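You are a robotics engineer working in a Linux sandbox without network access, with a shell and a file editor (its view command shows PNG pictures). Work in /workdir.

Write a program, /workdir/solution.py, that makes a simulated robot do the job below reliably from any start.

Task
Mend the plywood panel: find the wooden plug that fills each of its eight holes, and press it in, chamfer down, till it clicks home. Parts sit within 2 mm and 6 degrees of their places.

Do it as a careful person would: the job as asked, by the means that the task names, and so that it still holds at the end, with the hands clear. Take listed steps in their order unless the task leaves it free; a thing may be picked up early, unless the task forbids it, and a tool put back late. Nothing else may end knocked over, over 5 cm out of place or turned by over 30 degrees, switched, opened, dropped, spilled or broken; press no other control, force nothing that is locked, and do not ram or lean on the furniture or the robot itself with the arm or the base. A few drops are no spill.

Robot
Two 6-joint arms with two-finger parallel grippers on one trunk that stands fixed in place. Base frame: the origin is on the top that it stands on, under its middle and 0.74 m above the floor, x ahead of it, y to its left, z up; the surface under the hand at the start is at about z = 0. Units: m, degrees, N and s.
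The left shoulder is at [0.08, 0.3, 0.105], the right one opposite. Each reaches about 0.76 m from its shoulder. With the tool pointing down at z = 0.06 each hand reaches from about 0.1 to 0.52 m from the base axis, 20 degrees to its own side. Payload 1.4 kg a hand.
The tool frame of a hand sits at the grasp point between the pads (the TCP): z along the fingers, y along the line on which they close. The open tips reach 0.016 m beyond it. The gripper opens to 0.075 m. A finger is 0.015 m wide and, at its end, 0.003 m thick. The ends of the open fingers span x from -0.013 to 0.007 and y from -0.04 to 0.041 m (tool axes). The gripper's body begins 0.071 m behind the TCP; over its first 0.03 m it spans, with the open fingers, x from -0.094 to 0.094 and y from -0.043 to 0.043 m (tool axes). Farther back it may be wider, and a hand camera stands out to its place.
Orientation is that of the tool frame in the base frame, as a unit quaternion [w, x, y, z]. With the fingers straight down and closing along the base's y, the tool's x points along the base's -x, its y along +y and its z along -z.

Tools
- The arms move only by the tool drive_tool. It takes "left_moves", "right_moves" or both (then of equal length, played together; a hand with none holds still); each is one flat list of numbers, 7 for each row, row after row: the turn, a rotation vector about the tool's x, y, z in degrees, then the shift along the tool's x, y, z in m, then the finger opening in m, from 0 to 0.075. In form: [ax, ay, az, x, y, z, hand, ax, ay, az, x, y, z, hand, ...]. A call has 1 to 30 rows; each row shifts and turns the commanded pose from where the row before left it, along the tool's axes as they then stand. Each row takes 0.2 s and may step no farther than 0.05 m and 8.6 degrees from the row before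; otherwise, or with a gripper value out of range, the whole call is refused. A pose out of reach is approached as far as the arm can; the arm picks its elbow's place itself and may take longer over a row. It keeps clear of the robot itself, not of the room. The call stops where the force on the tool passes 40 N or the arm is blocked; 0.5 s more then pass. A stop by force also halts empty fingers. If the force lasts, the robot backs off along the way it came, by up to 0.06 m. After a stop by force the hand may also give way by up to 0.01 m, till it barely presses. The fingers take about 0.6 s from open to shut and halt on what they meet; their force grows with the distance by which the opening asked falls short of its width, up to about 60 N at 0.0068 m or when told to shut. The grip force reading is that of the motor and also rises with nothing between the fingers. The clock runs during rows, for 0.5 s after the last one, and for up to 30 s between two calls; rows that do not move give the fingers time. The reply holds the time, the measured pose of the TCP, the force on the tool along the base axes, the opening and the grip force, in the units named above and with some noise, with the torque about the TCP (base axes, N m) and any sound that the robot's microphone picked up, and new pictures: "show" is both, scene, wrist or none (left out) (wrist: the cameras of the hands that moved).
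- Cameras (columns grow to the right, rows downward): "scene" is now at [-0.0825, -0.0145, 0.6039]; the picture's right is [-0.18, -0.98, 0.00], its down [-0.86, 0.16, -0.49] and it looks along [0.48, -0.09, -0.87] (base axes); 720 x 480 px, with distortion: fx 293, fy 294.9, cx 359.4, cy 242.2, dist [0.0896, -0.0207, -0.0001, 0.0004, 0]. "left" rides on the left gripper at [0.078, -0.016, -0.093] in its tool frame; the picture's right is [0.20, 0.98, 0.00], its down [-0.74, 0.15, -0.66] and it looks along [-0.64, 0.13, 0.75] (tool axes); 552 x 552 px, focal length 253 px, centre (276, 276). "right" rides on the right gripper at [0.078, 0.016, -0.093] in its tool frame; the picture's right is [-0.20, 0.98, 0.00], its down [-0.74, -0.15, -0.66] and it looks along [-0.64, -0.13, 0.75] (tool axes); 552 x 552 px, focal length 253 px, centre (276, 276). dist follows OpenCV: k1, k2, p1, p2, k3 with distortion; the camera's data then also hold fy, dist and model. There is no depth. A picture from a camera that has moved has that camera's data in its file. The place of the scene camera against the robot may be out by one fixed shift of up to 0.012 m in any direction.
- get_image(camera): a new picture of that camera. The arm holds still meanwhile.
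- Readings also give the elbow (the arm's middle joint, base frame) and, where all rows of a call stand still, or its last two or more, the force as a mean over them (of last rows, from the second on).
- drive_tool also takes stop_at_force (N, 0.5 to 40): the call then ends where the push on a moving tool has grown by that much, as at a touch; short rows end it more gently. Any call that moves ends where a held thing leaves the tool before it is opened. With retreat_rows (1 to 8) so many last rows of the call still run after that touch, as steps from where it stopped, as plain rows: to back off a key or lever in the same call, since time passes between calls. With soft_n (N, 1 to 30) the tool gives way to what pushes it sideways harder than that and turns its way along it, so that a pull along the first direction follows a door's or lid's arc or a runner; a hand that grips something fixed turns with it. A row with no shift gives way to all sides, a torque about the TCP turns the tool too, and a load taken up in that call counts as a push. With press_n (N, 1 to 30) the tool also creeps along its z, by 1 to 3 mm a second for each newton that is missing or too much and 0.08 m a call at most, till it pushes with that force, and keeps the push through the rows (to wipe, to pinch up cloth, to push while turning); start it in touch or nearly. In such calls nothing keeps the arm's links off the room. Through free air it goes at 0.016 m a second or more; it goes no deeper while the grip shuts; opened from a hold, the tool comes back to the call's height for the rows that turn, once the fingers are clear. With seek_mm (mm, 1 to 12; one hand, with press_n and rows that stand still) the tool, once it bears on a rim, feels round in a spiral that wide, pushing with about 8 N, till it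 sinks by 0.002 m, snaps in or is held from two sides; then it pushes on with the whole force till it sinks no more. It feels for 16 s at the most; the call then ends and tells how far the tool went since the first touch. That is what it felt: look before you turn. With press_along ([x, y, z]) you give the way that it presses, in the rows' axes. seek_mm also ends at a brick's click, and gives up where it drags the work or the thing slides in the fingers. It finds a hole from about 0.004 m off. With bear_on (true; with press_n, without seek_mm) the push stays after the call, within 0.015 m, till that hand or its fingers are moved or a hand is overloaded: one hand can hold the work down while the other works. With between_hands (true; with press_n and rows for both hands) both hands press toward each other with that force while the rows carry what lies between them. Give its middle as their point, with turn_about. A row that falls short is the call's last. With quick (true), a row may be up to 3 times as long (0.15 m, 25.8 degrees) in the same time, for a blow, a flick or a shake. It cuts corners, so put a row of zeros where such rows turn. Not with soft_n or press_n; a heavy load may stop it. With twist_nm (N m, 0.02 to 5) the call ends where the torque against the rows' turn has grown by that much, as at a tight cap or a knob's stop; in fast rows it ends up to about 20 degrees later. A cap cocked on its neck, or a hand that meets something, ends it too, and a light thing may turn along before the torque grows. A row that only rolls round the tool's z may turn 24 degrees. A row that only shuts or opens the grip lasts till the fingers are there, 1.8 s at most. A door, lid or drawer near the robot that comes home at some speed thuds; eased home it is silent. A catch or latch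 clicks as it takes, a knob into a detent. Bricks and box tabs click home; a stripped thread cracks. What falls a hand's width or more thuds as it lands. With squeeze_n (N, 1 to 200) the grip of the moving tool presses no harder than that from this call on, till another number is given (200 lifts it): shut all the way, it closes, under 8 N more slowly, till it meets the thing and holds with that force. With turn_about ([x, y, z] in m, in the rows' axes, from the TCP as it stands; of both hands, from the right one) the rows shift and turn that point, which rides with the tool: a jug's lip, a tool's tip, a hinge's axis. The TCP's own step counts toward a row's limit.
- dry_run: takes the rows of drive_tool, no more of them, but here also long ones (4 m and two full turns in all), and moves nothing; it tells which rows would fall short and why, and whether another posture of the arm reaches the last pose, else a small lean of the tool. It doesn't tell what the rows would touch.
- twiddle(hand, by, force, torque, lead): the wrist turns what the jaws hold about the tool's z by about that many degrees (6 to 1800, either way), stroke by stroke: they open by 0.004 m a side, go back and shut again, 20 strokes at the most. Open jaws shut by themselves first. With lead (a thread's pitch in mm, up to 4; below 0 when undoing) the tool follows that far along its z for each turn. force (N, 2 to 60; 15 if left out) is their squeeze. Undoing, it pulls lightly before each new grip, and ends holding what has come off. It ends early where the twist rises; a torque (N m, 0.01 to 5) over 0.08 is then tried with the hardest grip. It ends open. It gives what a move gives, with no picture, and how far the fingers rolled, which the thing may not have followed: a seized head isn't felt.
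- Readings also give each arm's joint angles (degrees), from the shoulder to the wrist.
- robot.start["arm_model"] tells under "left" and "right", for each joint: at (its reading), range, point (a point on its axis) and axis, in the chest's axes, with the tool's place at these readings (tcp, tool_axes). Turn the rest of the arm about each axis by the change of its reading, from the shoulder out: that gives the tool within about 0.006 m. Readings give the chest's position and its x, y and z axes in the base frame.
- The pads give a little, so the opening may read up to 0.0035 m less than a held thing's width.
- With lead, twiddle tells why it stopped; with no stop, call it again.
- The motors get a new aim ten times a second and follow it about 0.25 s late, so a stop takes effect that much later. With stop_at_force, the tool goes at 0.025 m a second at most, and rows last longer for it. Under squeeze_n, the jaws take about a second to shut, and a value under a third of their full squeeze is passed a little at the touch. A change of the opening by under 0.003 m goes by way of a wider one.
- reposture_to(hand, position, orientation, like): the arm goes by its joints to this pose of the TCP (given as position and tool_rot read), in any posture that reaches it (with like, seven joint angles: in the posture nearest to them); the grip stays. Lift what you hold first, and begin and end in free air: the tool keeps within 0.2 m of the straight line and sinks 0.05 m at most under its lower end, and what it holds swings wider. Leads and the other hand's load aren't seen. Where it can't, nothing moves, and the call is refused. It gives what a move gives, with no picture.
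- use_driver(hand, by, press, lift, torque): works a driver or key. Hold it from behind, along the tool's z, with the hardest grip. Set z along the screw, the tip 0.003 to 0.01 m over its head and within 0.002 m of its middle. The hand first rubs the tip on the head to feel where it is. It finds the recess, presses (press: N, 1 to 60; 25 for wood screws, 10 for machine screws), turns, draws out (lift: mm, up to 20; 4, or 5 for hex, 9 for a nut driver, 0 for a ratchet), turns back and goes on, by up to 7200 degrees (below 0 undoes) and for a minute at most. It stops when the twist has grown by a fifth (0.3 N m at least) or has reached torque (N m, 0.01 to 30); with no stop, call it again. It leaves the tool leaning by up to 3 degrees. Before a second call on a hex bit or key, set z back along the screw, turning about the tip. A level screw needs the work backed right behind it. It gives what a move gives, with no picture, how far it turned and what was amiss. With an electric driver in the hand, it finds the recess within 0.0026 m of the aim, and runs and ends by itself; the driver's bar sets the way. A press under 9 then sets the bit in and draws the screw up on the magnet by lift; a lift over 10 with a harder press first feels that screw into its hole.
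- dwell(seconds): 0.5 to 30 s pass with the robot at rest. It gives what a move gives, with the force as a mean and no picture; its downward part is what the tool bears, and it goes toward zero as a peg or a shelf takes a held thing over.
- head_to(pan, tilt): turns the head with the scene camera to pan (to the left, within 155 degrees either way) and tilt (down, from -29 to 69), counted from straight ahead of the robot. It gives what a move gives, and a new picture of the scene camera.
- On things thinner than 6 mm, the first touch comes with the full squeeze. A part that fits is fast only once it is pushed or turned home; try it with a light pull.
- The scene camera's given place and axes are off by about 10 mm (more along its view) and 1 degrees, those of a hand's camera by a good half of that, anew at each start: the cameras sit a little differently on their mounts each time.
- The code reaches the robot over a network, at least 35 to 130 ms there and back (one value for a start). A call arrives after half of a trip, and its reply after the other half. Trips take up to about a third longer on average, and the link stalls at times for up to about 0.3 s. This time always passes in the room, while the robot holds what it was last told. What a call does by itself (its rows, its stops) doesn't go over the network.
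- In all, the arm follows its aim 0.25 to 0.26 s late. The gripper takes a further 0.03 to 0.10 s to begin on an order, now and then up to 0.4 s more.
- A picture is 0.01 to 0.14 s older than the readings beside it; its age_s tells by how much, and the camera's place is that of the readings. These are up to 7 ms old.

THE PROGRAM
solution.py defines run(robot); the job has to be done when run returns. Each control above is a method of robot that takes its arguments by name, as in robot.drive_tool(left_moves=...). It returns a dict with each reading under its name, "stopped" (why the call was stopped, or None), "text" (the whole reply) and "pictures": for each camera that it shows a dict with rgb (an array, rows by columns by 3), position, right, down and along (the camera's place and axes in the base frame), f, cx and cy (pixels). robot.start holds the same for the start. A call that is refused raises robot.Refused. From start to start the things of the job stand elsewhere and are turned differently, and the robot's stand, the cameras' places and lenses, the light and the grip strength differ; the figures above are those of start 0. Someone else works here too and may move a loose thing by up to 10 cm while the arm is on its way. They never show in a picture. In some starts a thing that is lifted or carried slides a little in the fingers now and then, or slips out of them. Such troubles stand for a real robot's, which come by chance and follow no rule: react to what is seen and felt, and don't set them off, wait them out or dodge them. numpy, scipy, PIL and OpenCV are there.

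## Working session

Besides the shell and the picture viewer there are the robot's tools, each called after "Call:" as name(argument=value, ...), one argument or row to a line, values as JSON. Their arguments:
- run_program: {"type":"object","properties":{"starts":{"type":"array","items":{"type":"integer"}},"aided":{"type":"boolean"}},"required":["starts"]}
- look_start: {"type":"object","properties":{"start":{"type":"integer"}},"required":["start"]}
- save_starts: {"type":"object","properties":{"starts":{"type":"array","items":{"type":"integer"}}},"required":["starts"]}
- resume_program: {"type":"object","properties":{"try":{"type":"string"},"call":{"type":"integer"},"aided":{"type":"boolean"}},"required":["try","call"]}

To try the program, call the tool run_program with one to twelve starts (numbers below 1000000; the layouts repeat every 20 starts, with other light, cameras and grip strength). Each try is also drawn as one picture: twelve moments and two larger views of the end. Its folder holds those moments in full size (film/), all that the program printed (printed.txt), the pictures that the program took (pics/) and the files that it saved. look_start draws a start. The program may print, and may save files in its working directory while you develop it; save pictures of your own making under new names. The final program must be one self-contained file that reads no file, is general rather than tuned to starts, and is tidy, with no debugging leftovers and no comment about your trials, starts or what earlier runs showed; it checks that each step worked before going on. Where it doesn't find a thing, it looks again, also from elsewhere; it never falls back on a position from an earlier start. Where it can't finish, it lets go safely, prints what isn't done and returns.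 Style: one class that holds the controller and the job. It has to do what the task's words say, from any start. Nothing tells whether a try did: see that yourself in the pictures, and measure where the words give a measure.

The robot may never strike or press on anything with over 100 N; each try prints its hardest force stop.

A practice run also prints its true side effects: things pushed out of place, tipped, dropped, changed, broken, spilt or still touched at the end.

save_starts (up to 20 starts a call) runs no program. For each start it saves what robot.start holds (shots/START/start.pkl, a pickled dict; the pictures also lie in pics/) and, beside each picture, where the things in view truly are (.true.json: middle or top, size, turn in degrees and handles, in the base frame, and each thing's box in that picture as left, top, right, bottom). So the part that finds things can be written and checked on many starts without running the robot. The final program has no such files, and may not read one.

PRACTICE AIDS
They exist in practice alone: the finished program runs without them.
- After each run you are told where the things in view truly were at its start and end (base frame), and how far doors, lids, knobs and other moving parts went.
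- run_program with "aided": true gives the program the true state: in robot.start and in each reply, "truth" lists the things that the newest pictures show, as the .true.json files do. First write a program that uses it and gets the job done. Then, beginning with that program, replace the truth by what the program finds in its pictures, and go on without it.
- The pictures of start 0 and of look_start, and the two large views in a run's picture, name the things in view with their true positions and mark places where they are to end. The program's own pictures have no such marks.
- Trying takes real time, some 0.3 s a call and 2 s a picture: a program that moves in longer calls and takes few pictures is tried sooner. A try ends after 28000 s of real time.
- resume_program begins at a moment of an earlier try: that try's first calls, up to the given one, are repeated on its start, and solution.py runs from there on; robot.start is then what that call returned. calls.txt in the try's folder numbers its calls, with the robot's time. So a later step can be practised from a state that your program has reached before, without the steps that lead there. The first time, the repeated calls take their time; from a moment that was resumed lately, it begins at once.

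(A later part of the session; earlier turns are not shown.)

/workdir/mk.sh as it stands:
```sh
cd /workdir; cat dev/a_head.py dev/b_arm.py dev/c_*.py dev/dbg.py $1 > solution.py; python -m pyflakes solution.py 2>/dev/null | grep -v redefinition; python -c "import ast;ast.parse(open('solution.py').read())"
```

Call:
run_program(
  starts=[210,211,212,213,214,215,216,217,218,219],
)

```text
start 210: the program ran to its end; ended at 721 s after 426 calls; force stops 0; side effects: none; picture: runs/034_start210/film.png
truly, at the start (base frame, m): plywood panel middle [0.35, -0.271, 0.012], turned -85.0 degrees; small boat plug middle [0.372, 0.088, 0.012], turned -100.0 degrees; tiny round plug middle [0.364, 0.177, 0.012], turned -86.0 degrees; large oval plug middle [0.29, 0.152, 0.012], turned -78.0 degrees; small oval plug middle [0.357, -0.686, 0.012], turned -123.0 degrees; large round plug middle [0.436, 0.174, 0.012], turned -86.0 degrees; large boat plug middle [0.278, -0.647, 0.012], turned -76.0 degrees; small round plug middle [0.302, 0.058, 0.012], turned -86.0 degrees; plug tray middle [0.368, 0.118, 0.006], turned -86.0 degrees; sound board middle [0.666, 0.054, 0.036], turned -90.0 degrees; plug tray middle [0.35, -0.644, 0.006], turned -88.0 degrees; sound board middle [0.67, 0.051, 0.012], turned -89.0 degrees
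truly, at the end (base frame, m): plywood panel middle [0.35, -0.271, 0.012], turned -84.0 degrees; medium round plug middle [0.283, -0.119, 0.025], turned -8.0 degrees; small boat plug middle [0.274, -0.226, 0.025], turned 95.0 degrees; tiny round plug middle [0.316, -0.316, 0.025], turned -125.0 degrees; large oval plug middle [0.301, -0.435, 0.026], turned 96.0 degrees; small oval plug middle [0.401, -0.116, 0.025], turned -84.0 degrees; large round plug middle [0.382, -0.201, 0.025], turned -117.0 degrees; large boat plug middle [0.417, -0.321, 0.026], turned -85.0 degrees; small round plug middle [0.397, -0.416, 0.025], turned -126.0 degrees; plug tray middle [0.35, -0.644, 0.006], turned -88.0 degrees; plug tray middle [0.368, 0.118, 0.006], turned -86.0 degrees

start 211: the program ran to its end; ended at 669 s after 391 calls; force stops 0; side effects: none; picture: runs/034_start211/film.png
truly, at the start (base frame, m): plywood panel middle [0.279, -0.289, 0.012], turned -92.0 degrees; medium round plug middle [0.229, -0.603, 0.012], turned -87.0 degrees; small boat plug middle [0.313, 0.086, 0.012], turned -87.0 degrees; tiny round plug middle [0.284, 0.172, 0.012], turned -73.0 degrees; large oval plug middle [0.219, 0.13, 0.012], turned -65.0 degrees; small oval plug middle [0.24, -0.699, 0.012], turned -122.0 degrees; large round plug middle [0.355, 0.185, 0.012], turned -73.0 degrees; large boat plug middle [0.16, -0.661, 0.012], turned -75.0 degrees; small round plug middle [0.252, 0.041, 0.012], turned -73.0 degrees; plug tray middle [0.302, 0.114, 0.006], turned -73.0 degrees; sound board middle [0.666, 0.054, 0.036], turned -90.0 degrees; sound board middle [0.67, 0.051, 0.012], turned -89.0 degrees; plug tray middle [0.232, -0.657, 0.006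], turned -87.0 degrees
truly, at the end (base frame, m): plywood panel middle [0.279, -0.289, 0.012], turned -92.0 degrees; medium round plug middle [0.231, -0.129, 0.025], turned 35.0 degrees; small boat plug middle [0.209, -0.235, 0.025], turned 88.0 degrees; tiny round plug middle [0.24, -0.329, 0.025], turned -78.0 degrees; large oval plug middle [0.211, -0.445, 0.026], turned 88.0 degrees; small oval plug middle [0.349, -0.141, 0.025], turned 88.0 degrees; large round plug middle [0.32, -0.223, 0.025], turned -78.0 degrees; large boat plug middle [0.339, -0.346, 0.026], turned -92.0 degrees; small round plug middle [0.308, -0.439, 0.026], turned -166.0 degrees; plug tray middle [0.232, -0.657, 0.006], turned -87.0 degrees; plug tray middle [0.302, 0.114, 0.006], turned -73.0 degrees

start 212: the program ran to its end; ended at 714 s after 452 calls; force stops 0; side effects: none; picture: runs/034_start212/film.png
truly, at the start (base frame, m): plywood panel middle [0.362, -0.282, 0.012], turned -82.0 degrees; medium round plug middle [0.358, -0.63, 0.012], turned -62.0 degrees; small boat plug middle [0.361, 0.081, 0.012], turned -105.0 degrees; tiny round plug middle [0.36, 0.171, 0.012], turned -91.0 degrees; large oval plug middle [0.285, 0.152, 0.012], turned -83.0 degrees; small oval plug middle [0.408, -0.713, 0.012], turned -97.0 degrees; large round plug middle [0.432, 0.162, 0.012], turned -91.0 degrees; large boat plug middle [0.321, -0.712, 0.012], turned -50.0 degrees; small round plug middle [0.289, 0.056, 0.012], turned -91.0 degrees; plug tray middle [0.359, 0.111, 0.006], turned -91.0 degrees; sound board middle [0.666, 0.054, 0.036], turned -90.0 degrees; sound board middle [0.67, 0.051, 0.012], turned -89.0 degrees; plug tray middle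 [0.384, -0.679, 0.006], turned -62.0 degrees
truly, at the end (base frame, m): plywood panel middle [0.362, -0.282, 0.012], turned -82.0 degrees; medium round plug middle [0.288, -0.133, 0.025], turned 84.0 degrees; small boat plug middle [0.284, -0.24, 0.025], turned 98.0 degrees; tiny round plug middle [0.33, -0.328, 0.025], turned -117.0 degrees; large oval plug middle [0.321, -0.447, 0.025], turned -82.0 degrees; small oval plug middle [0.406, -0.124, 0.025], turned 98.0 degrees; large round plug middle [0.391, -0.21, 0.026], turned -108.0 degrees; large boat plug middle [0.431, -0.328, 0.026], turned -82.0 degrees; small round plug middle [0.416, -0.425, 0.025], turned -169.0 degrees; plug tray middle [0.384, -0.679, 0.006], turned -62.0 degrees; plug tray middle [0.359, 0.111, 0.006], turned -91.0 degrees

start 213: the program ran to its end; ended at 792 s after 507 calls; force stops 0; side effects: none; picture: runs/034_start213/film.png
truly, at the start (base frame, m): plywood panel middle [0.302, -0.269, 0.012], turned -91.0 degrees; medium round plug middle [0.295, -0.614, 0.012], turned -60.0 degrees; small boat plug middle [0.314, 0.091, 0.012], turned -99.0 degrees; tiny round plug middle [0.304, 0.181, 0.012], turned -85.0 degrees; large oval plug middle [0.231, 0.154, 0.012], turned -77.0 degrees; small oval plug middle [0.348, -0.696, 0.012], turned -95.0 degrees; large round plug middle [0.376, 0.179, 0.012], turned -85.0 degrees; large boat plug middle [0.26, -0.698, 0.012], turned -48.0 degrees; small round plug middle [0.244, 0.06, 0.012], turned -85.0 degrees; plug tray middle [0.309, 0.121, 0.006], turned -85.0 degrees; sound board middle [0.666, 0.054, 0.036], turned -90.0 degrees; sound board middle [0.67, 0.051, 0.012], turned -89.0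 degrees; plug tray middle [0.323, -0.662, 0.006], turned -60.0 degrees
truly, at the end (base frame, m): plywood panel middle [0.302, -0.269, 0.012], turned -91.0 degrees; medium round plug middle [0.253, -0.11, 0.025], turned 53.0 degrees; small boat plug middle [0.232, -0.215, 0.025], turned 89.0 degrees; tiny round plug middle [0.263, -0.309, 0.025], turned -122.0 degrees; large oval plug middle [0.234, -0.425, 0.025], turned -92.0 degrees; small oval plug middle [0.371, -0.12, 0.026], turned 89.0 degrees; large round plug middle [0.342, -0.203, 0.025], turned -97.0 degrees; large boat plug middle [0.363, -0.326, 0.025], turned -91.0 degrees; small round plug middle [0.332, -0.418, 0.025], turned 179.0 degrees; plug tray middle [0.323, -0.662, 0.006], turned -60.0 degrees; plug tray middle [0.309, 0.121, 0.006], turned -85.0 degrees

start 214: the program ran to its end; ended at 738 s after 431 calls; force stops 0; side effects: none; picture: runs/034_start214/film.png
truly, at the start (base frame, m): plywood panel middle [0.344, -0.279, 0.012], turned -83.0 degrees; medium round plug middle [0.363, -0.631, 0.012], turned -109.0 degrees; small boat plug middle [0.299, 0.077, 0.012], turned -112.0 degrees; tiny round plug middle [0.31, 0.166, 0.012], turned -98.0 degrees; large oval plug middle [0.233, 0.157, 0.012], turned -90.0 degrees; small oval plug middle [0.336, -0.724, 0.012], turned -144.0 degrees; large round plug middle [0.38, 0.148, 0.012], turned -98.0 degrees; large boat plug middle [0.277, -0.659, 0.012], turned -97.0 degrees; small round plug middle [0.224, 0.062, 0.012], turned -98.0 degrees; plug tray middle [0.302, 0.107, 0.006], turned -98.0 degrees; sound board middle [0.666, 0.054, 0.036], turned -90.0 degrees; sound board middle [0.67,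 0.051, 0.012], turned -89.0 degrees; plug tray middle [0.345, -0.683, 0.006], turned -109.0 degrees
truly, at the end (base frame, m): plywood panel middle [0.345, -0.279, 0.012], turned -83.0 degrees; medium round plug middle [0.273, -0.129, 0.025], turned 35.0 degrees; small boat plug middle [0.267, -0.237, 0.025], turned 97.0 degrees; tiny round plug middle [0.312, -0.325, 0.025], turned -123.0 degrees; large oval plug middle [0.301, -0.444, 0.025], turned 97.0 degrees; small oval plug middle [0.391, -0.122, 0.025], turned 97.0 degrees; large round plug middle [0.375, -0.208, 0.025], turned -128.0 degrees; large boat plug middle [0.413, -0.327, 0.025], turned -83.0 degrees; small round plug middle [0.396, -0.423, 0.025], turned 173.0 degrees; plug tray middle [0.345, -0.683, 0.006], turned -109.0 degrees; plug tray middle [0.302, 0.107, 0.006], turned -98.0 degrees

start 215: the program ran to its end; ended at 612 s after 397 calls; force stops 0; side effects: none; picture: runs/034_start215/film.png
truly, at the start (base frame, m): plywood panel middle [0.32, -0.28, 0.012], turned -99.0 degrees; small boat plug middle [0.297, 0.074, 0.012], turned -100.0 degrees; tiny round plug middle [0.289, 0.164, 0.012], turned -86.0 degrees; large oval plug middle [0.216, 0.139, 0.012], turned -78.0 degrees; small oval plug middle [0.369, -0.686, 0.012], turned -122.0 degrees; large round plug middle [0.362, 0.16, 0.012], turned -86.0 degrees; large boat plug middle [0.29, -0.648, 0.012], turned -75.0 degrees; small round plug middle [0.227, 0.044, 0.012], turned -86.0 degrees; plug tray middle [0.293, 0.104, 0.006], turned -86.0 degrees; sound board middle [0.666, 0.054, 0.036], turned -90.0 degrees; plug tray middle [0.362, -0.644, 0.006], turned -87.0 degrees; sound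 board middle [0.67, 0.051, 0.012], turned -89.0 degrees
truly, at the end (base frame, m): plywood panel middle [0.32, -0.28, 0.012], turned -99.0 degrees; medium round plug middle [0.292, -0.116, 0.025], turned 15.0 degrees; small boat plug middle [0.257, -0.218, 0.025], turned 81.0 degrees; tiny round plug middle [0.276, -0.315, 0.025], turned -129.0 degrees; large oval plug middle [0.233, -0.427, 0.025], turned -98.0 degrees; small oval plug middle [0.407, -0.142, 0.026], turned -98.0 degrees; large round plug middle [0.368, -0.22, 0.025], turned -105.0 degrees; large boat plug middle [0.373, -0.345, 0.026], turned 81.0 degrees; small round plug middle [0.33, -0.433, 0.025], turned 174.0 degrees; plug tray middle [0.362, -0.644, 0.006], turned -87.0 degrees; plug tray middle [0.293, 0.104, 0.006], turned -86.0 degrees

start 216: the program ran to its end; ended at 743 s after 450 calls; force stops 0; side effects: none; picture: runs/034_start216/film.png
truly, at the start (base frame, m): plywood panel middle [0.305, -0.282, 0.012], turned -93.0 degrees; medium round plug middle [0.278, -0.619, 0.012], turned -76.0 degrees; small boat plug middle [0.31, 0.086, 0.012], turned -106.0 degrees; tiny round plug middle [0.311, 0.176, 0.012], turned -92.0 degrees; large oval plug middle [0.235, 0.158, 0.012], turned -84.0 degrees; small oval plug middle [0.307, -0.712, 0.012], turned -111.0 degrees; large round plug middle [0.382, 0.166, 0.012], turned -92.0 degrees; large boat plug middle [0.222, -0.69, 0.012], turned -64.0 degrees; small round plug middle [0.238, 0.063, 0.012], turned -92.0 degrees; plug tray middle [0.309, 0.116, 0.006], turned -92.0 degrees; sound board middle [0.666, 0.054, 0.036], turned -90.0 degrees; sound board middle [0.67, 0.051, 0.012], turned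 -89.0 degrees; plug tray middle [0.291, -0.673, 0.006], turned -76.0 degrees
truly, at the end (base frame, m): plywood panel middle [0.305, -0.282, 0.012], turned -93.0 degrees; medium round plug middle [0.262, -0.121, 0.025], turned 38.0 degrees; small boat plug middle [0.237, -0.226, 0.025], turned 87.0 degrees; tiny round plug middle [0.264, -0.32, 0.025], turned -130.0 degrees; large oval plug middle [0.232, -0.436, 0.025], turned 87.0 degrees; small oval plug middle [0.379, -0.135, 0.025], turned -92.0 degrees; large round plug middle [0.347, -0.217, 0.026], turned -104.0 degrees; large boat plug middle [0.364, -0.341, 0.025], turned -93.0 degrees; small round plug middle [0.329, -0.432, 0.025], turned 170.0 degrees; plug tray middle [0.291, -0.673, 0.006], turned -76.0 degrees; plug tray middle [0.309, 0.116, 0.006], turned -92.0 degrees

start 217: the program ran to its end; ended at 773 s after 470 calls; force stops 0; side effects: none; picture: runs/034_start217/film.png
truly, at the start (base frame, m): plywood panel middle [0.281, -0.292, 0.012], turned -90.0 degrees; medium round plug middle [0.272, -0.628, 0.012], turned -61.0 degrees; small boat plug middle [0.299, 0.087, 0.012], turned -81.0 degrees; tiny round plug middle [0.262, 0.169, 0.012], turned -67.0 degrees; large oval plug middle [0.201, 0.121, 0.012], turned -59.0 degrees; small oval plug middle [0.323, -0.711, 0.012], turned -96.0 degrees; large round plug middle [0.331, 0.19, 0.012], turned -67.0 degrees; large boat plug middle [0.236, -0.711, 0.012], turned -49.0 degrees; small round plug middle [0.243, 0.035, 0.012], turned -67.0 degrees; plug tray middle [0.285, 0.113, 0.006], turned -67.0 degrees; sound board middle [0.666, 0.054, 0.036], turned -90.0 degrees; sound board middle [0.67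, 0.051, 0.012], turned -89.0 degrees; plug tray middle [0.299, -0.676, 0.006], turned -61.0 degrees
truly, at the end (base frame, m): plywood panel middle [0.281, -0.292, 0.012], turned -90.0 degrees; medium round plug middle [0.23, -0.134, 0.025], turned -149.0 degrees; small boat plug middle [0.21, -0.239, 0.025], turned 89.0 degrees; tiny round plug middle [0.242, -0.333, 0.025], turned -68.0 degrees; large oval plug middle [0.216, -0.449, 0.026], turned 90.0 degrees; small oval plug middle [0.348, -0.142, 0.025], turned 90.0 degrees; large round plug middle [0.32, -0.225, 0.026], turned -76.0 degrees; large boat plug middle [0.343, -0.348, 0.025], turned -90.0 degrees; small round plug middle [0.313, -0.441, 0.025], turned -160.0 degrees; plug tray middle [0.299, -0.676, 0.006], turned -61.0 degrees; plug tray middle [0.285, 0.113, 0.006], turned -67.0 degrees

start 218: the program ran to its end; ended at 816 s after 531 calls; force stops 0; side effects: none; picture: runs/034_start218/film.png
truly, at the start (base frame, m): plywood panel middle [0.281, -0.286, 0.012], turned -86.0 degrees; medium round plug middle [0.253, -0.636, 0.012], turned -57.0 degrees; small boat plug middle [0.386, 0.069, 0.012], turned -87.0 degrees; tiny round plug middle [0.358, 0.154, 0.012], turned -73.0 degrees; large oval plug middle [0.292, 0.113, 0.012], turned -65.0 degrees; small oval plug middle [0.31, -0.714, 0.012], turned -92.0 degrees; large round plug middle [0.429, 0.167, 0.012], turned -73.0 degrees; large boat plug middle [0.223, -0.721, 0.012], turned -45.0 degrees; small round plug middle [0.324, 0.024, 0.012], turned -73.0 degrees; plug tray middle [0.376, 0.097, 0.006], turned -73.0 degrees; sound board middle [0.666, 0.054, 0.036], turned -90.0 degrees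; sound board middle [0.67, 0.051, 0.012], turned -89.0 degrees; plug tray middle [0.283, -0.682, 0.006], turned -57.0 degrees
truly, at the end (base frame, m): plywood panel middle [0.28, -0.286, 0.012], turned -86.0 degrees; medium round plug middle [0.217, -0.133, 0.025], turned 37.0 degrees; small boat plug middle [0.206, -0.24, 0.025], turned -86.0 degrees; tiny round plug middle [0.246, -0.33, 0.025], turned -110.0 degrees; large oval plug middle [0.228, -0.449, 0.025], turned 94.0 degrees; small oval plug middle [0.335, -0.132, 0.025], turned 95.0 degrees; large round plug middle [0.315, -0.217, 0.025], turned -165.0 degrees; large boat plug middle [0.346, -0.338, 0.025], turned -86.0 degrees; small round plug middle [0.324, -0.432, 0.025], turned -150.0 degrees; plug tray middle [0.283, -0.682, 0.006], turned -57.0 degrees; plug tray middle [0.376, 0.097, 0.006], turned -73.0 degrees

start 219: the program ran to its end; ended at 659 s after 383 calls; force stops 0; side effects: none; picture: runs/034_start219/film.png
truly, at the start (base frame, m): plywood panel middle [0.361, -0.283, 0.012], turned -83.0 degrees; medium round plug middle [0.304, -0.621, 0.012], turned -104.0 degrees; small boat plug middle [0.228, 0.076, 0.012], turned -121.0 degrees; tiny round plug middle [0.252, 0.163, 0.012], turned -107.0 degrees; large oval plug middle [0.175, 0.166, 0.012], turned -99.0 degrees; small oval plug middle [0.286, -0.716, 0.012], turned -139.0 degrees; large round plug middle [0.319, 0.134, 0.012], turned -107.0 degrees; large boat plug middle [0.221, -0.657, 0.012], turned -92.0 degrees; small round plug middle [0.152, 0.073, 0.012], turned -107.0 degrees; plug tray middle [0.235, 0.106, 0.006], turned -107.0 degrees; sound board middle [0.666, 0.054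, 0.036], turned -90.0 degrees; sound board middle [0.67, 0.051, 0.012], turned -89.0 degrees; plug tray middle [0.291, -0.674, 0.006], turned -104.0 degrees
truly, at the end (base frame, m): plywood panel middle [0.361, -0.283, 0.012], turned -83.0 degrees; medium round plug middle [0.289, -0.133, 0.025], turned -21.0 degrees; small boat plug middle [0.284, -0.24, 0.025], turned -83.0 degrees; tiny round plug middle [0.328, -0.329, 0.025], turned -133.0 degrees; large oval plug middle [0.317, -0.448, 0.025], turned -83.0 degrees; small oval plug middle [0.408, -0.126, 0.026], turned -83.0 degrees; large round plug middle [0.391, -0.212, 0.025], turned -130.0 degrees; large boat plug middle [0.429, -0.331, 0.026], turned -83.0 degrees; small round plug middle [0.412, -0.427, 0.025], turned 154.0 degrees; plug tray middle [0.291, -0.674, 0.006], turned -104.0 degrees; plug tray middle [0.235, 0.106, 0.006], turned -107.0 degrees; sealed glue tub middle [0.66, 0.7, 0.062], turned -105.0 degrees
```

```bash
cd /workdir; for d in runs/034_*; do echo "$d: $(cat $d/printed.txt | tr '\n' '|')  snaps $(grep -c snap $d/calls.txt) pops $(grep -c 'pop' $d/calls.txt) thud $(grep -c 'thud' $d/calls.txt) left $(grep -c 'left the tool' $d/calls.txt)"; done; head -3 runs/034_start210/calls.txt | cut -c1-300; ls runs/034_start210
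```

```text
runs/034_start210:   snaps 0 pops 0 thud 0 left 0
runs/034_start211:   snaps 0 pops 0 thud 0 left 0
runs/034_start212:   snaps 0 pops 0 thud 0 left 0
runs/034_start213:   snaps 0 pops 0 thud 0 left 0
runs/034_start214:   snaps 0 pops 0 thud 0 left 0
runs/034_start215:   snaps 0 pops 0 thud 0 left 0
runs/034_start216:   snaps 0 pops 0 thud 0 left 0
runs/034_start217:   snaps 0 pops 0 thud 0 left 0
runs/034_start218:   snaps 0 pops 0 thud 0 left 0
runs/034_start219:   snaps 0 pops 0 thud 0 left 0
1 2.5 s drive_tool
2 2.6 s get_image
3 6.2 s drive_tool
calls.txt
film
film.png
pics
printed.txt
solution.py
```

View /workdir/runs/034_start218/film.png

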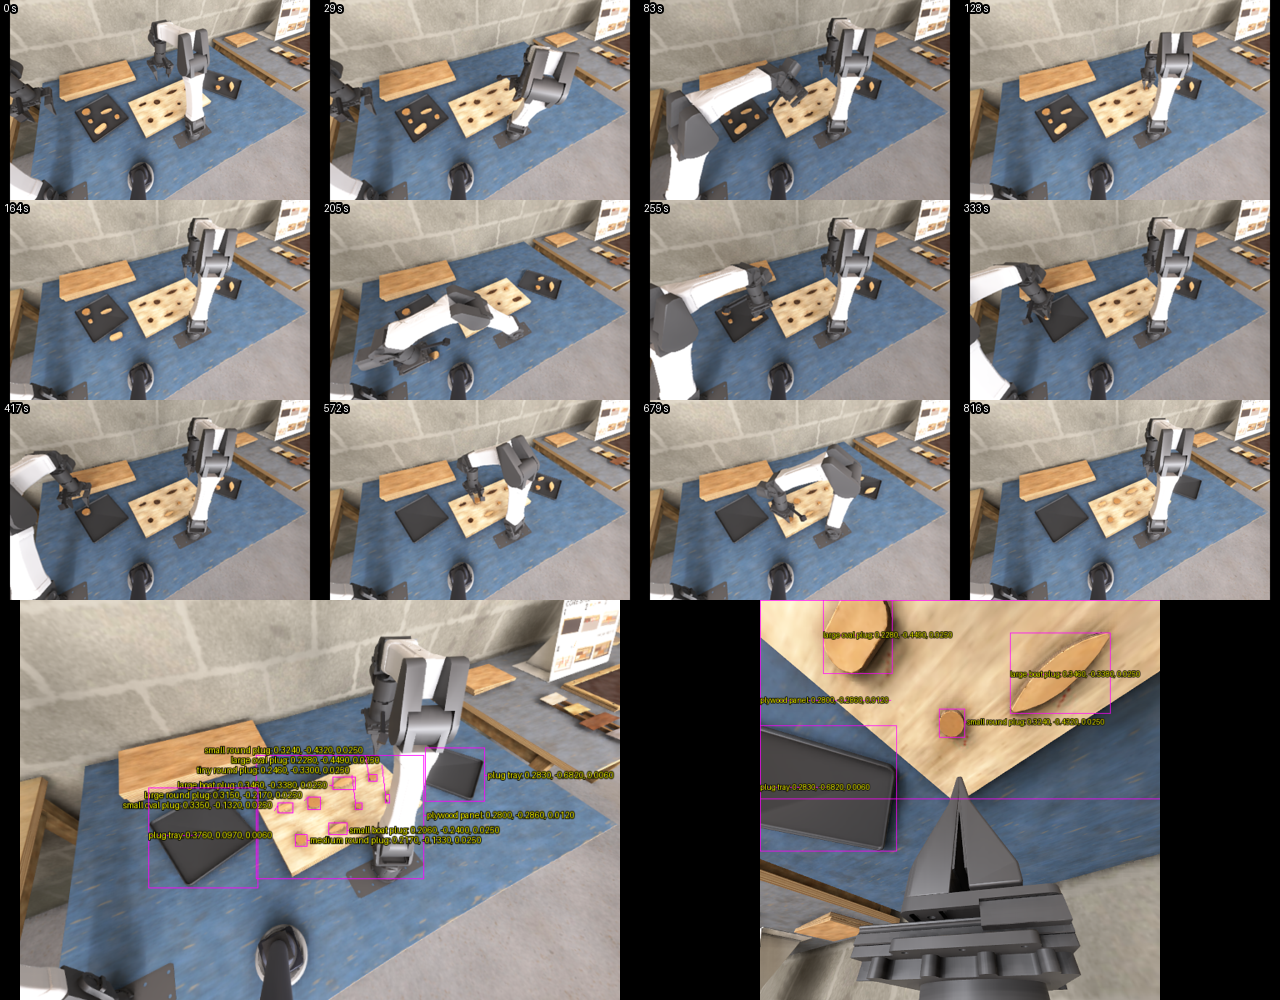

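```bash
cd /workdir && sh mk.sh && cat dev/dig.sh && df -h /workdir | tail -1
```

```text
grep -hE "=====|SABOT|   now|seek|lies| top |TROUBLE|offered|take |stray|shut|passes|blocked|left the" $1/dbg.txt | sed -E 's/^([0-9]+) [0-9]+s +/\1 /; s/ hole of ([0-9]+) by [0-9]+ mm/\1/; s/(seek|top) (\[[^]]*\]) \[[^]]*\]/\1 \2/; s/ +/ /g; s/array//g' | awk '/=====/{printf "\n%s",$0;next} {sub(/^[0-9]+ /,""); printf " |%s", $0}' | sed 's/=====//' | cut -c1-${2:-420}
/dev/vda        252G  5.8G   76G   8% /
```

Call:
run_program(
  starts=[5300,5421,5542,5663,5784,5905,6026,6147,6268,6389,6510,6631],
)

```text
start 5300: the program ran to its end; ended at 708 s after 423 calls; force stops 0; side effects: none; picture: runs/035_start5300/film.png
truly, at the start (base frame, m): plywood panel middle [0.353, -0.269, 0.012], turned -91.0 degrees; medium round plug middle [0.364, -0.599, 0.012], turned -91.0 degrees; small boat plug middle [0.374, 0.083, 0.012], turned -125.0 degrees; tiny round plug middle [0.404, 0.167, 0.012], turned -111.0 degrees; large oval plug middle [0.327, 0.176, 0.012], turned -103.0 degrees; small oval plug middle [0.367, -0.696, 0.012], turned -126.0 degrees; large round plug middle [0.469, 0.134, 0.012], turned -111.0 degrees; large boat plug middle [0.291, -0.652, 0.012], turned -79.0 degrees; small round plug middle [0.298, 0.085, 0.012], turned -111.0 degrees; plug tray middle [0.383, 0.111, 0.006], turned -111.0 degrees; sound board middle [0.666, 0.054, 0.036], turned -90.0 degrees; plug tray middle [0.363, -0.654, 0.006], turned -91.0 degrees; sound board middle [0.67, 0.051, 0.012], turned -89.0 degrees
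truly, at the end (base frame, m): plywood panel middle [0.353, -0.269, 0.012], turned -91.0 degrees; medium round plug middle [0.305, -0.11, 0.025], turned -19.0 degrees; small boat plug middle [0.284, -0.215, 0.025], turned -91.0 degrees; tiny round plug middle [0.314, -0.309, 0.025], turned -144.0 degrees; large oval plug middle [0.286, -0.426, 0.025], turned 89.0 degrees; small oval plug middle [0.423, -0.121, 0.025], turned 89.0 degrees; large round plug middle [0.394, -0.203, 0.026], turned -71.0 degrees; large boat plug middle [0.414, -0.327, 0.025], turned -91.0 degrees; small round plug middle [0.383, -0.419, 0.025], turned -121.0 degrees; plug tray middle [0.363, -0.654, 0.006], turned -91.0 degrees; plug tray middle [0.383, 0.111, 0.006], turned -111.0 degrees

start 5421: the program ran to its end; ended at 936 s after 563 calls; force stops 0; side effects: none; picture: runs/035_start5421/film.png
truly, at the start (base frame, m): plywood panel middle [0.364, -0.284, 0.012], turned -95.0 degrees; medium round plug middle [0.345, -0.627, 0.012], turned -96.0 degrees; small boat plug middle [0.213, 0.048, 0.012], turned -108.0 degrees; tiny round plug middle [0.218, 0.138, 0.012], turned -94.0 degrees; large oval plug middle [0.141, 0.123, 0.012], turned -86.0 degrees; small oval plug middle [0.339, -0.724, 0.012], turned -131.0 degrees; large round plug middle [0.289, 0.125, 0.012], turned -94.0 degrees; large boat plug middle [0.267, -0.674, 0.012], turned -84.0 degrees; small round plug middle [0.14, 0.028, 0.012], turned -94.0 degrees; plug tray middle [0.214, 0.078, 0.006], turned -94.0 degrees; sound board middle [0.666, 0.054, 0.036], turned -90.0 degrees; sound board middle [0.67, 0.051, 0.012], turned -89.0 degrees; plug tray middle [0.339, -0.682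, 0.006], turned -96.0 degrees
truly, at the end (base frame, m): plywood panel middle [0.364, -0.284, 0.012], turned -95.0 degrees; medium round plug middle [0.325, -0.122, 0.025], turned 36.0 degrees; small boat plug middle [0.298, -0.226, 0.025], turned -95.0 degrees; tiny round plug middle [0.323, -0.322, 0.025], turned 93.0 degrees; large oval plug middle [0.287, -0.436, 0.025], turned 85.0 degrees; small oval plug middle [0.442, -0.14, 0.025], turned -94.0 degrees; large round plug middle [0.408, -0.221, 0.026], turned -97.0 degrees; large boat plug middle [0.421, -0.345, 0.025], turned -95.0 degrees; small round plug middle [0.385, -0.435, 0.025], turned 157.0 degrees; plug tray middle [0.339, -0.683, 0.006], turned -96.0 degrees; plug tray middle [0.214, 0.078, 0.006], turned -94.0 degrees
Trouble: the fingers did not get down beside a plug

start 5542: the program ran to its end; ended at 896 s after 540 calls; force stops 0; side effects: none; picture: runs/035_start5542/film.png
truly, at the start (base frame, m): plywood panel middle [0.33, -0.271, 0.012], turned -95.0 degrees; medium round plug middle [0.31, -0.62, 0.012], turned -107.0 degrees; small boat plug middle [0.311, 0.076, 0.012], turned -101.0 degrees; tiny round plug middle [0.304, 0.166, 0.012], turned -87.0 degrees; large oval plug middle [0.23, 0.143, 0.012], turned -79.0 degrees; small oval plug middle [0.286, -0.714, 0.012], turned -142.0 degrees; large round plug middle [0.377, 0.161, 0.012], turned -87.0 degrees; large boat plug middle [0.225, -0.651, 0.012], turned -95.0 degrees; small round plug middle [0.24, 0.048, 0.012], turned -87.0 degrees; plug tray middle [0.307, 0.106, 0.006], turned -87.0 degrees; sound board middle [0.666, 0.054, 0.036], turned -90.0 degrees; sound board middle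 [0.67, 0.051, 0.012], turned -89.0 degrees; plug tray middle [0.294, -0.673, 0.006], turned -107.0 degrees
truly, at the end (base frame, m): plywood panel middle [0.33, -0.271, 0.012], turned -95.0 degrees; medium round plug middle [0.29, -0.109, 0.025], turned -31.0 degrees; small boat plug middle [0.263, -0.213, 0.025], turned 86.0 degrees; tiny round plug middle [0.289, -0.309, 0.025], turned -125.0 degrees; large oval plug middle [0.254, -0.423, 0.025], turned 85.0 degrees; small oval plug middle [0.407, -0.127, 0.025], turned -95.0 degrees; large round plug middle [0.374, -0.207, 0.025], turned -101.0 degrees; large boat plug middle [0.387, -0.332, 0.026], turned -95.0 degrees; small round plug middle [0.351, -0.422, 0.025], turned 175.0 degrees; plug tray middle [0.294, -0.673, 0.006], turned -107.0 degrees; plug tray middle [0.307, 0.106, 0.006], turned -87.0 degrees

start 5663: the program ran to its end; ended at 812 s after 472 calls; force stops 0; side effects: none; picture: runs/035_start5663/film.png
truly, at the start (base frame, m): plywood panel middle [0.294, -0.266, 0.012], turned -90.0 degrees; medium round plug middle [0.436, -0.604, 0.012], turned -96.0 degrees; small boat plug middle [0.349, 0.083, 0.012], turned -110.0 degrees; tiny round plug middle [0.356, 0.173, 0.012], turned -96.0 degrees; large oval plug middle [0.279, 0.161, 0.012], turned -88.0 degrees; small oval plug middle [0.431, -0.701, 0.012], turned -131.0 degrees; large round plug middle [0.427, 0.158, 0.012], turned -96.0 degrees; large boat plug middle [0.359, -0.651, 0.012], turned -84.0 degrees; small round plug middle [0.275, 0.066, 0.012], turned -96.0 degrees; plug tray middle [0.35, 0.113, 0.006], turned -96.0 degrees; sound board middle [0.666, 0.054, 0.036], turned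 -90.0 degrees; sound board middle [0.67, 0.051, 0.012], turned -89.0 degrees; plug tray middle [0.43, -0.659, 0.006], turned -96.0 degrees
truly, at the end (base frame, m): plywood panel middle [0.294, -0.266, 0.012], turned -90.0 degrees; medium round plug middle [0.241, -0.108, 0.025], turned -96.0 degrees; small boat plug middle [0.223, -0.214, 0.025], turned -90.0 degrees; tiny round plug middle [0.256, -0.307, 0.025], turned -163.0 degrees; large oval plug middle [0.231, -0.424, 0.025], turned -90.0 degrees; small oval plug middle [0.359, -0.115, 0.025], turned 91.0 degrees; large round plug middle [0.333, -0.198, 0.025], turned -96.0 degrees; large boat plug middle [0.357, -0.321, 0.025], turned -90.0 degrees; small round plug middle [0.328, -0.414, 0.025], turned 171.0 degrees; plug tray middle [0.43, -0.659, 0.006], turned -96.0 degrees; plug tray middle [0.35, 0.113, 0.006], turned -96.0 degrees

start 5784: the program ran to its end; ended at 659 s after 400 calls; force stops 0; side effects: none; picture: runs/035_start5784/film.png
truly, at the start (base frame, m): plywood panel middle [0.354, -0.268, 0.012], turned -92.0 degrees; small boat plug middle [0.243, 0.075, 0.012], turned -104.0 degrees; tiny round plug middle [0.241, 0.165, 0.012], turned -90.0 degrees; large oval plug middle [0.166, 0.145, 0.012], turned -82.0 degrees; small oval plug middle [0.394, -0.68, 0.012], turned -131.0 degrees; large round plug middle [0.313, 0.157, 0.012], turned -90.0 degrees; large boat plug middle [0.322, -0.63, 0.012], turned -84.0 degrees; small round plug middle [0.171, 0.05, 0.012], turned -90.0 degrees; plug tray middle [0.241, 0.105, 0.006], turned -90.0 degrees; plug tray middle [0.394, -0.638, 0.006], turned -96.0 degrees; sound board middle [0.666, 0.054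, 0.036], turned -90.0 degrees; sound board middle [0.67, 0.051, 0.012], turned -89.0 degrees
truly, at the end (base frame, m): plywood panel middle [0.354, -0.268, 0.012], turned -92.0 degrees; medium round plug middle [0.307, -0.109, 0.025], turned -88.0 degrees; small boat plug middle [0.285, -0.214, 0.025], turned -92.0 degrees; tiny round plug middle [0.315, -0.308, 0.025], turned -124.0 degrees; large oval plug middle [0.286, -0.424, 0.025], turned -92.0 degrees; small oval plug middle [0.424, -0.12, 0.025], turned 88.0 degrees; large round plug middle [0.395, -0.202, 0.025], turned -95.0 degrees; large boat plug middle [0.415, -0.326, 0.025], turned -92.0 degrees; small round plug middle [0.383, -0.418, 0.025], turned 165.0 degrees; plug tray middle [0.394, -0.638, 0.006], turned -96.0 degrees; plug tray middle [0.241, 0.105, 0.006], turned -90.0 degrees

start 5905: the program ran to its end; ended at 673 s after 423 calls; force stops 0; side effects: none; picture: runs/035_start5905/film.png
truly, at the start (base frame, m): plywood panel middle [0.285, -0.272, 0.012], turned -93.0 degrees; small boat plug middle [0.395, 0.05, 0.012], turned -103.0 degrees; tiny round plug middle [0.391, 0.14, 0.012], turned -89.0 degrees; large oval plug middle [0.317, 0.118, 0.012], turned -81.0 degrees; small oval plug middle [0.36, -0.686, 0.012], turned -137.0 degrees; large round plug middle [0.463, 0.133, 0.012], turned -89.0 degrees; large boat plug middle [0.294, -0.629, 0.012], turned -90.0 degrees; small round plug middle [0.324, 0.023, 0.012], turned -89.0 degrees; plug tray middle [0.392, 0.08, 0.006], turned -89.0 degrees; plug tray middle [0.364, -0.644, 0.006], turned -102.0 degrees; sound board middle [0.666, 0.054, 0.036], turned -90.0 degrees; sound board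 middle [0.67, 0.051, 0.012], turned -89.0 degrees
truly, at the end (base frame, m): plywood panel middle [0.285, -0.271, 0.012], turned -93.0 degrees; medium round plug middle [0.242, -0.111, 0.025], turned 37.0 degrees; small boat plug middle [0.217, -0.215, 0.025], turned 87.0 degrees; tiny round plug middle [0.245, -0.31, 0.025], turned -116.0 degrees; large oval plug middle [0.212, -0.425, 0.026], turned 87.0 degrees; small oval plug middle [0.359, -0.125, 0.026], turned 87.0 degrees; large round plug middle [0.327, -0.207, 0.025], turned -29.0 degrees; large boat plug middle [0.344, -0.331, 0.025], turned -93.0 degrees; small round plug middle [0.309, -0.422, 0.025], turned -172.0 degrees; plug tray middle [0.364, -0.644, 0.006], turned -102.0 degrees; plug tray middle [0.392, 0.08, 0.006], turned -89.0 degrees

start 6026: the program ran to its end; ended at 779 s after 479 calls; force stops 0; side effects: none; picture: runs/035_start6026/film.png
truly, at the start (base frame, m): plywood panel middle [0.344, -0.272, 0.012], turned -85.0 degrees; medium round plug middle [0.358, -0.619, 0.012], turned -92.0 degrees; small boat plug middle [0.224, 0.076, 0.012], turned -102.0 degrees; tiny round plug middle [0.218, 0.166, 0.012], turned -88.0 degrees; large oval plug middle [0.144, 0.144, 0.012], turned -80.0 degrees; small oval plug middle [0.359, -0.716, 0.012], turned -127.0 degrees; large round plug middle [0.291, 0.161, 0.012], turned -88.0 degrees; large boat plug middle [0.283, -0.671, 0.012], turned -80.0 degrees; small round plug middle [0.153, 0.049, 0.012], turned -88.0 degrees; plug tray middle [0.221, 0.106, 0.006], turned -88.0 degrees; sound board middle [0.666, 0.054, 0.036], turned -90.0 degrees; sound board middle [0.67, 0.051, 0.012], turned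 -89.0 degrees; plug tray middle [0.355, -0.674, 0.006], turned -92.0 degrees
truly, at the end (base frame, m): plywood panel middle [0.344, -0.272, 0.012], turned -85.0 degrees; medium round plug middle [0.279, -0.119, 0.025], turned 49.0 degrees; small boat plug middle [0.269, -0.226, 0.025], turned -85.0 degrees; tiny round plug middle [0.31, -0.316, 0.025], turned -113.0 degrees; large oval plug middle [0.295, -0.435, 0.025], turned 96.0 degrees; small oval plug middle [0.397, -0.117, 0.025], turned -85.0 degrees; large round plug middle [0.377, -0.202, 0.025], turned -115.0 degrees; large boat plug middle [0.411, -0.322, 0.026], turned -85.0 degrees; small round plug middle [0.39, -0.417, 0.025], turned 172.0 degrees; plug tray middle [0.356, -0.674, 0.006], turned -92.0 degrees; plug tray middle [0.221, 0.106, 0.006], turned -88.0 degrees

start 6147: the program ran to its end; ended at 647 s after 413 calls; force stops 0; side effects: none; picture: runs/035_start6147/film.png
truly, at the start (base frame, m): plywood panel middle [0.364, -0.282, 0.012], turned -92.0 degrees; medium round plug middle [0.355, -0.623, 0.012], turned -113.0 degrees; small boat plug middle [0.262, 0.09, 0.012], turned -105.0 degrees; tiny round plug middle [0.262, 0.18, 0.012], turned -91.0 degrees; large oval plug middle [0.186, 0.161, 0.012], turned -83.0 degrees; small oval plug middle [0.323, -0.715, 0.012], turned -148.0 degrees; large round plug middle [0.334, 0.171, 0.012], turned -91.0 degrees; large boat plug middle [0.268, -0.646, 0.012], turned -101.0 degrees; small round plug middle [0.19, 0.066, 0.012], turned -91.0 degrees; plug tray middle [0.261, 0.12, 0.006], turned -91.0 degrees; sound board middle [0.666, 0.054, 0.036], turned -90.0 degrees; sound board middle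 [0.67, 0.051, 0.012], turned -89.0 degrees; plug tray middle [0.334, -0.674, 0.006], turned -113.0 degrees
truly, at the end (base frame, m): plywood panel middle [0.364, -0.282, 0.012], turned -92.0 degrees; medium round plug middle [0.319, -0.122, 0.025], turned 3.0 degrees; small boat plug middle [0.295, -0.227, 0.025], turned 87.0 degrees; tiny round plug middle [0.325, -0.321, 0.025], turned -131.0 degrees; large oval plug middle [0.294, -0.437, 0.026], turned 87.0 degrees; small oval plug middle [0.436, -0.135, 0.025], turned -92.0 degrees; large round plug middle [0.406, -0.217, 0.025], turned -100.0 degrees; large boat plug middle [0.424, -0.341, 0.026], turned -92.0 degrees; small round plug middle [0.391, -0.432, 0.025], turned 165.0 degrees; plug tray middle [0.334, -0.674, 0.006], turned -113.0 degrees; plug tray middle [0.26, 0.12, 0.006], turned -91.0 degrees

start 6268: the program ran to its end; ended at 648 s after 404 calls; force stops 0; side effects: none; picture: runs/035_start6268/film.png
truly, at the start (base frame, m): plywood panel middle [0.284, -0.286, 0.012], turned -88.0 degrees; small boat plug middle [0.285, 0.086, 0.012], turned -120.0 degrees; tiny round plug middle [0.308, 0.173, 0.012], turned -106.0 degrees; large oval plug middle [0.23, 0.175, 0.012], turned -98.0 degrees; small oval plug middle [0.413, -0.702, 0.012], turned -112.0 degrees; large round plug middle [0.375, 0.145, 0.012], turned -106.0 degrees; large boat plug middle [0.328, -0.678, 0.012], turned -65.0 degrees; small round plug middle [0.209, 0.082, 0.012], turned -106.0 degrees; plug tray middle [0.291, 0.115, 0.006], turned -106.0 degrees; sound board middle [0.666, 0.054, 0.036], turned -90.0 degrees; sound board middle [0.67, 0.051, 0.012], turned -89.0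 degrees; plug tray middle [0.399, -0.662, 0.006], turned -77.0 degrees
truly, at the end (base frame, m): plywood panel middle [0.285, -0.286, 0.012], turned -88.0 degrees; medium round plug middle [0.227, -0.13, 0.025], turned 59.0 degrees; small boat plug middle [0.212, -0.237, 0.025], turned 92.0 degrees; tiny round plug middle [0.248, -0.329, 0.025], turned -140.0 degrees; large oval plug middle [0.226, -0.446, 0.025], turned 92.0 degrees; small oval plug middle [0.346, -0.134, 0.026], turned -88.0 degrees; large round plug middle [0.321, -0.218, 0.025], turned 138.0 degrees; large boat plug middle [0.349, -0.34, 0.025], turned -88.0 degrees; small round plug middle [0.322, -0.434, 0.025], turned 156.0 degrees; plug tray middle [0.399, -0.662, 0.006], turned -77.0 degrees; plug tray middle [0.291, 0.115, 0.006], turned -106.0 degrees

start 6389: the program ran to its end; ended at 790 s after 480 calls; force stops 0; side effects: none; picture: runs/035_start6389/film.png
truly, at the start (base frame, m): plywood panel middle [0.277, -0.294, 0.012], turned -92.0 degrees; medium round plug middle [0.393, -0.623, 0.012], turned -92.0 degrees; small boat plug middle [0.374, 0.082, 0.012], turned -116.0 degrees; tiny round plug middle [0.39, 0.17, 0.012], turned -102.0 degrees; large oval plug middle [0.312, 0.166, 0.012], turned -94.0 degrees; small oval plug middle [0.393, -0.721, 0.012], turned -127.0 degrees; large round plug middle [0.459, 0.148, 0.012], turned -102.0 degrees; large boat plug middle [0.318, -0.675, 0.012], turned -80.0 degrees; small round plug middle [0.298, 0.072, 0.012], turned -102.0 degrees; plug tray middle [0.378, 0.112, 0.006], turned -102.0 degrees; sound board middle [0.666, 0.054, 0.036], turned -90.0 degrees; sound board middle [0.67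, 0.051, 0.012], turned -89.0 degrees; plug tray middle [0.39, -0.678, 0.006], turned -92.0 degrees
truly, at the end (base frame, m): plywood panel middle [0.277, -0.294, 0.012], turned -92.0 degrees; medium round plug middle [0.23, -0.134, 0.025], turned 91.0 degrees; small boat plug middle [0.207, -0.24, 0.025], turned 88.0 degrees; tiny round plug middle [0.237, -0.334, 0.025], turned -108.0 degrees; large oval plug middle [0.207, -0.45, 0.025], turned -92.0 degrees; small oval plug middle [0.348, -0.146, 0.026], turned -92.0 degrees; large round plug middle [0.318, -0.228, 0.025], turned -101.0 degrees; large boat plug middle [0.337, -0.352, 0.025], turned -92.0 degrees; small round plug middle [0.305, -0.444, 0.025], turned -152.0 degrees; plug tray middle [0.39, -0.678, 0.006], turned -92.0 degrees; plug tray middle [0.378, 0.112, 0.006], turned -102.0 degrees

start 6510: the program ran to its end; ended at 700 s after 421 calls; force stops 1, the hardest at 40 N; side effects: none; picture: runs/035_start6510/film.png
truly, at the start (base frame, m): plywood panel middle [0.35, -0.271, 0.012], turned -85.0 degrees; small boat plug middle [0.372, 0.088, 0.012], turned -100.0 degrees; tiny round plug middle [0.364, 0.177, 0.012], turned -86.0 degrees; large oval plug middle [0.29, 0.152, 0.012], turned -78.0 degrees; small oval plug middle [0.357, -0.686, 0.012], turned -123.0 degrees; large round plug middle [0.436, 0.174, 0.012], turned -86.0 degrees; large boat plug middle [0.278, -0.647, 0.012], turned -76.0 degrees; small round plug middle [0.302, 0.058, 0.012], turned -86.0 degrees; plug tray middle [0.368, 0.118, 0.006], turned -86.0 degrees; sound board middle [0.666, 0.054, 0.036], turned -90.0 degrees; plug tray middle [0.35, -0.644, 0.006], turned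 -88.0 degrees; sound board middle [0.67, 0.051, 0.012], turned -89.0 degrees
truly, at the end (base frame, m): plywood panel middle [0.35, -0.271, 0.012], turned -85.0 degrees; medium round plug middle [0.283, -0.119, 0.025], turned -8.0 degrees; small boat plug middle [0.275, -0.226, 0.025], turned 95.0 degrees; tiny round plug middle [0.316, -0.316, 0.025], turned -126.0 degrees; large oval plug middle [0.302, -0.434, 0.025], turned 96.0 degrees; small oval plug middle [0.402, -0.115, 0.025], turned 96.0 degrees; large round plug middle [0.383, -0.201, 0.026], turned -97.0 degrees; large boat plug middle [0.418, -0.321, 0.025], turned -85.0 degrees; small round plug middle [0.397, -0.416, 0.025], turned -125.0 degrees; plug tray middle [0.35, -0.644, 0.006], turned -88.0 degrees; plug tray middle [0.368, 0.118, 0.006], turned -86.0 degrees

start 6631: the program ran to its end; ended at 2703 s after 1092 calls; force stops 0; side effects: none; picture: runs/035_start6631/film.png
truly, at the start (base frame, m): plywood panel middle [0.279, -0.289, 0.012], turned -92.0 degrees; medium round plug middle [0.229, -0.603, 0.012], turned -87.0 degrees; small boat plug middle [0.313, 0.086, 0.012], turned -87.0 degrees; tiny round plug middle [0.284, 0.172, 0.012], turned -73.0 degrees; large oval plug middle [0.219, 0.13, 0.012], turned -65.0 degrees; small oval plug middle [0.24, -0.699, 0.012], turned -122.0 degrees; large round plug middle [0.355, 0.185, 0.012], turned -73.0 degrees; large boat plug middle [0.16, -0.661, 0.012], turned -75.0 degrees; small round plug middle [0.252, 0.041, 0.012], turned -73.0 degrees; plug tray middle [0.302, 0.114, 0.006], turned -73.0 degrees; sound board middle [0.666, 0.054, 0.036], turned -90.0 degrees; sound board middle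 [0.67, 0.051, 0.012], turned -89.0 degrees; plug tray middle [0.232, -0.657, 0.006], turned -87.0 degrees
truly, at the end (base frame, m): plywood panel middle [0.279, -0.288, 0.012], turned -92.0 degrees; medium round plug middle [0.231, -0.129, 0.025], turned 35.0 degrees; small boat plug middle [0.209, -0.235, 0.025], turned 88.0 degrees; tiny round plug middle [0.24, -0.328, 0.025], turned -83.0 degrees; large oval plug middle [0.211, -0.445, 0.025], turned 88.0 degrees; small oval plug middle [0.349, -0.14, 0.025], turned 89.0 degrees; large round plug middle [0.32, -0.223, 0.025], turned -87.0 degrees; large boat plug middle [0.34, -0.346, 0.025], turned -92.0 degrees; small round plug middle [0.308, -0.438, 0.025], turned -167.0 degrees; plug tray middle [0.232, -0.657, 0.006], turned -87.0 degrees; plug tray middle [0.303, 0.114, 0.006], turned -73.0 degrees; sealed glue tub middle [0.66, 0.7, 0.062], turned -105.0 degrees
Trouble: the plug for the round hole of 30 by 30 mm could not be placed for sure
Trouble: the plug for the round hole of 30 by 30 mm could not be placed for sure
Trouble: the plug for the round hole of 30 by 30 mm could not be placed for sure
Trouble: the plug for the round hole of 30 by 30 mm could not be placed for sure
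Trouble: the plug for the round hole of 30 by 30 mm could not be placed for sure
Trouble: the plug for the round hole of 30 by 30 mm could not be placed for sure
Trouble: the plug for the round hole of 30 by 30 mm could not be placed for sure
Trouble: the plug for the round hole of 30 by 30 mm could not be placed for sure
Trouble: the plug for the round hole of 30 by 30 mm could not be placed for sure
Trouble: the plug for the round hole of 30 by 30 mm could not be placed for sure
Trouble: the plug for the round hole of 30 by 30 mm could not be placed for sure
Trouble: the plug for the round hole of 30 by 30 mm could not be placed for sure
```

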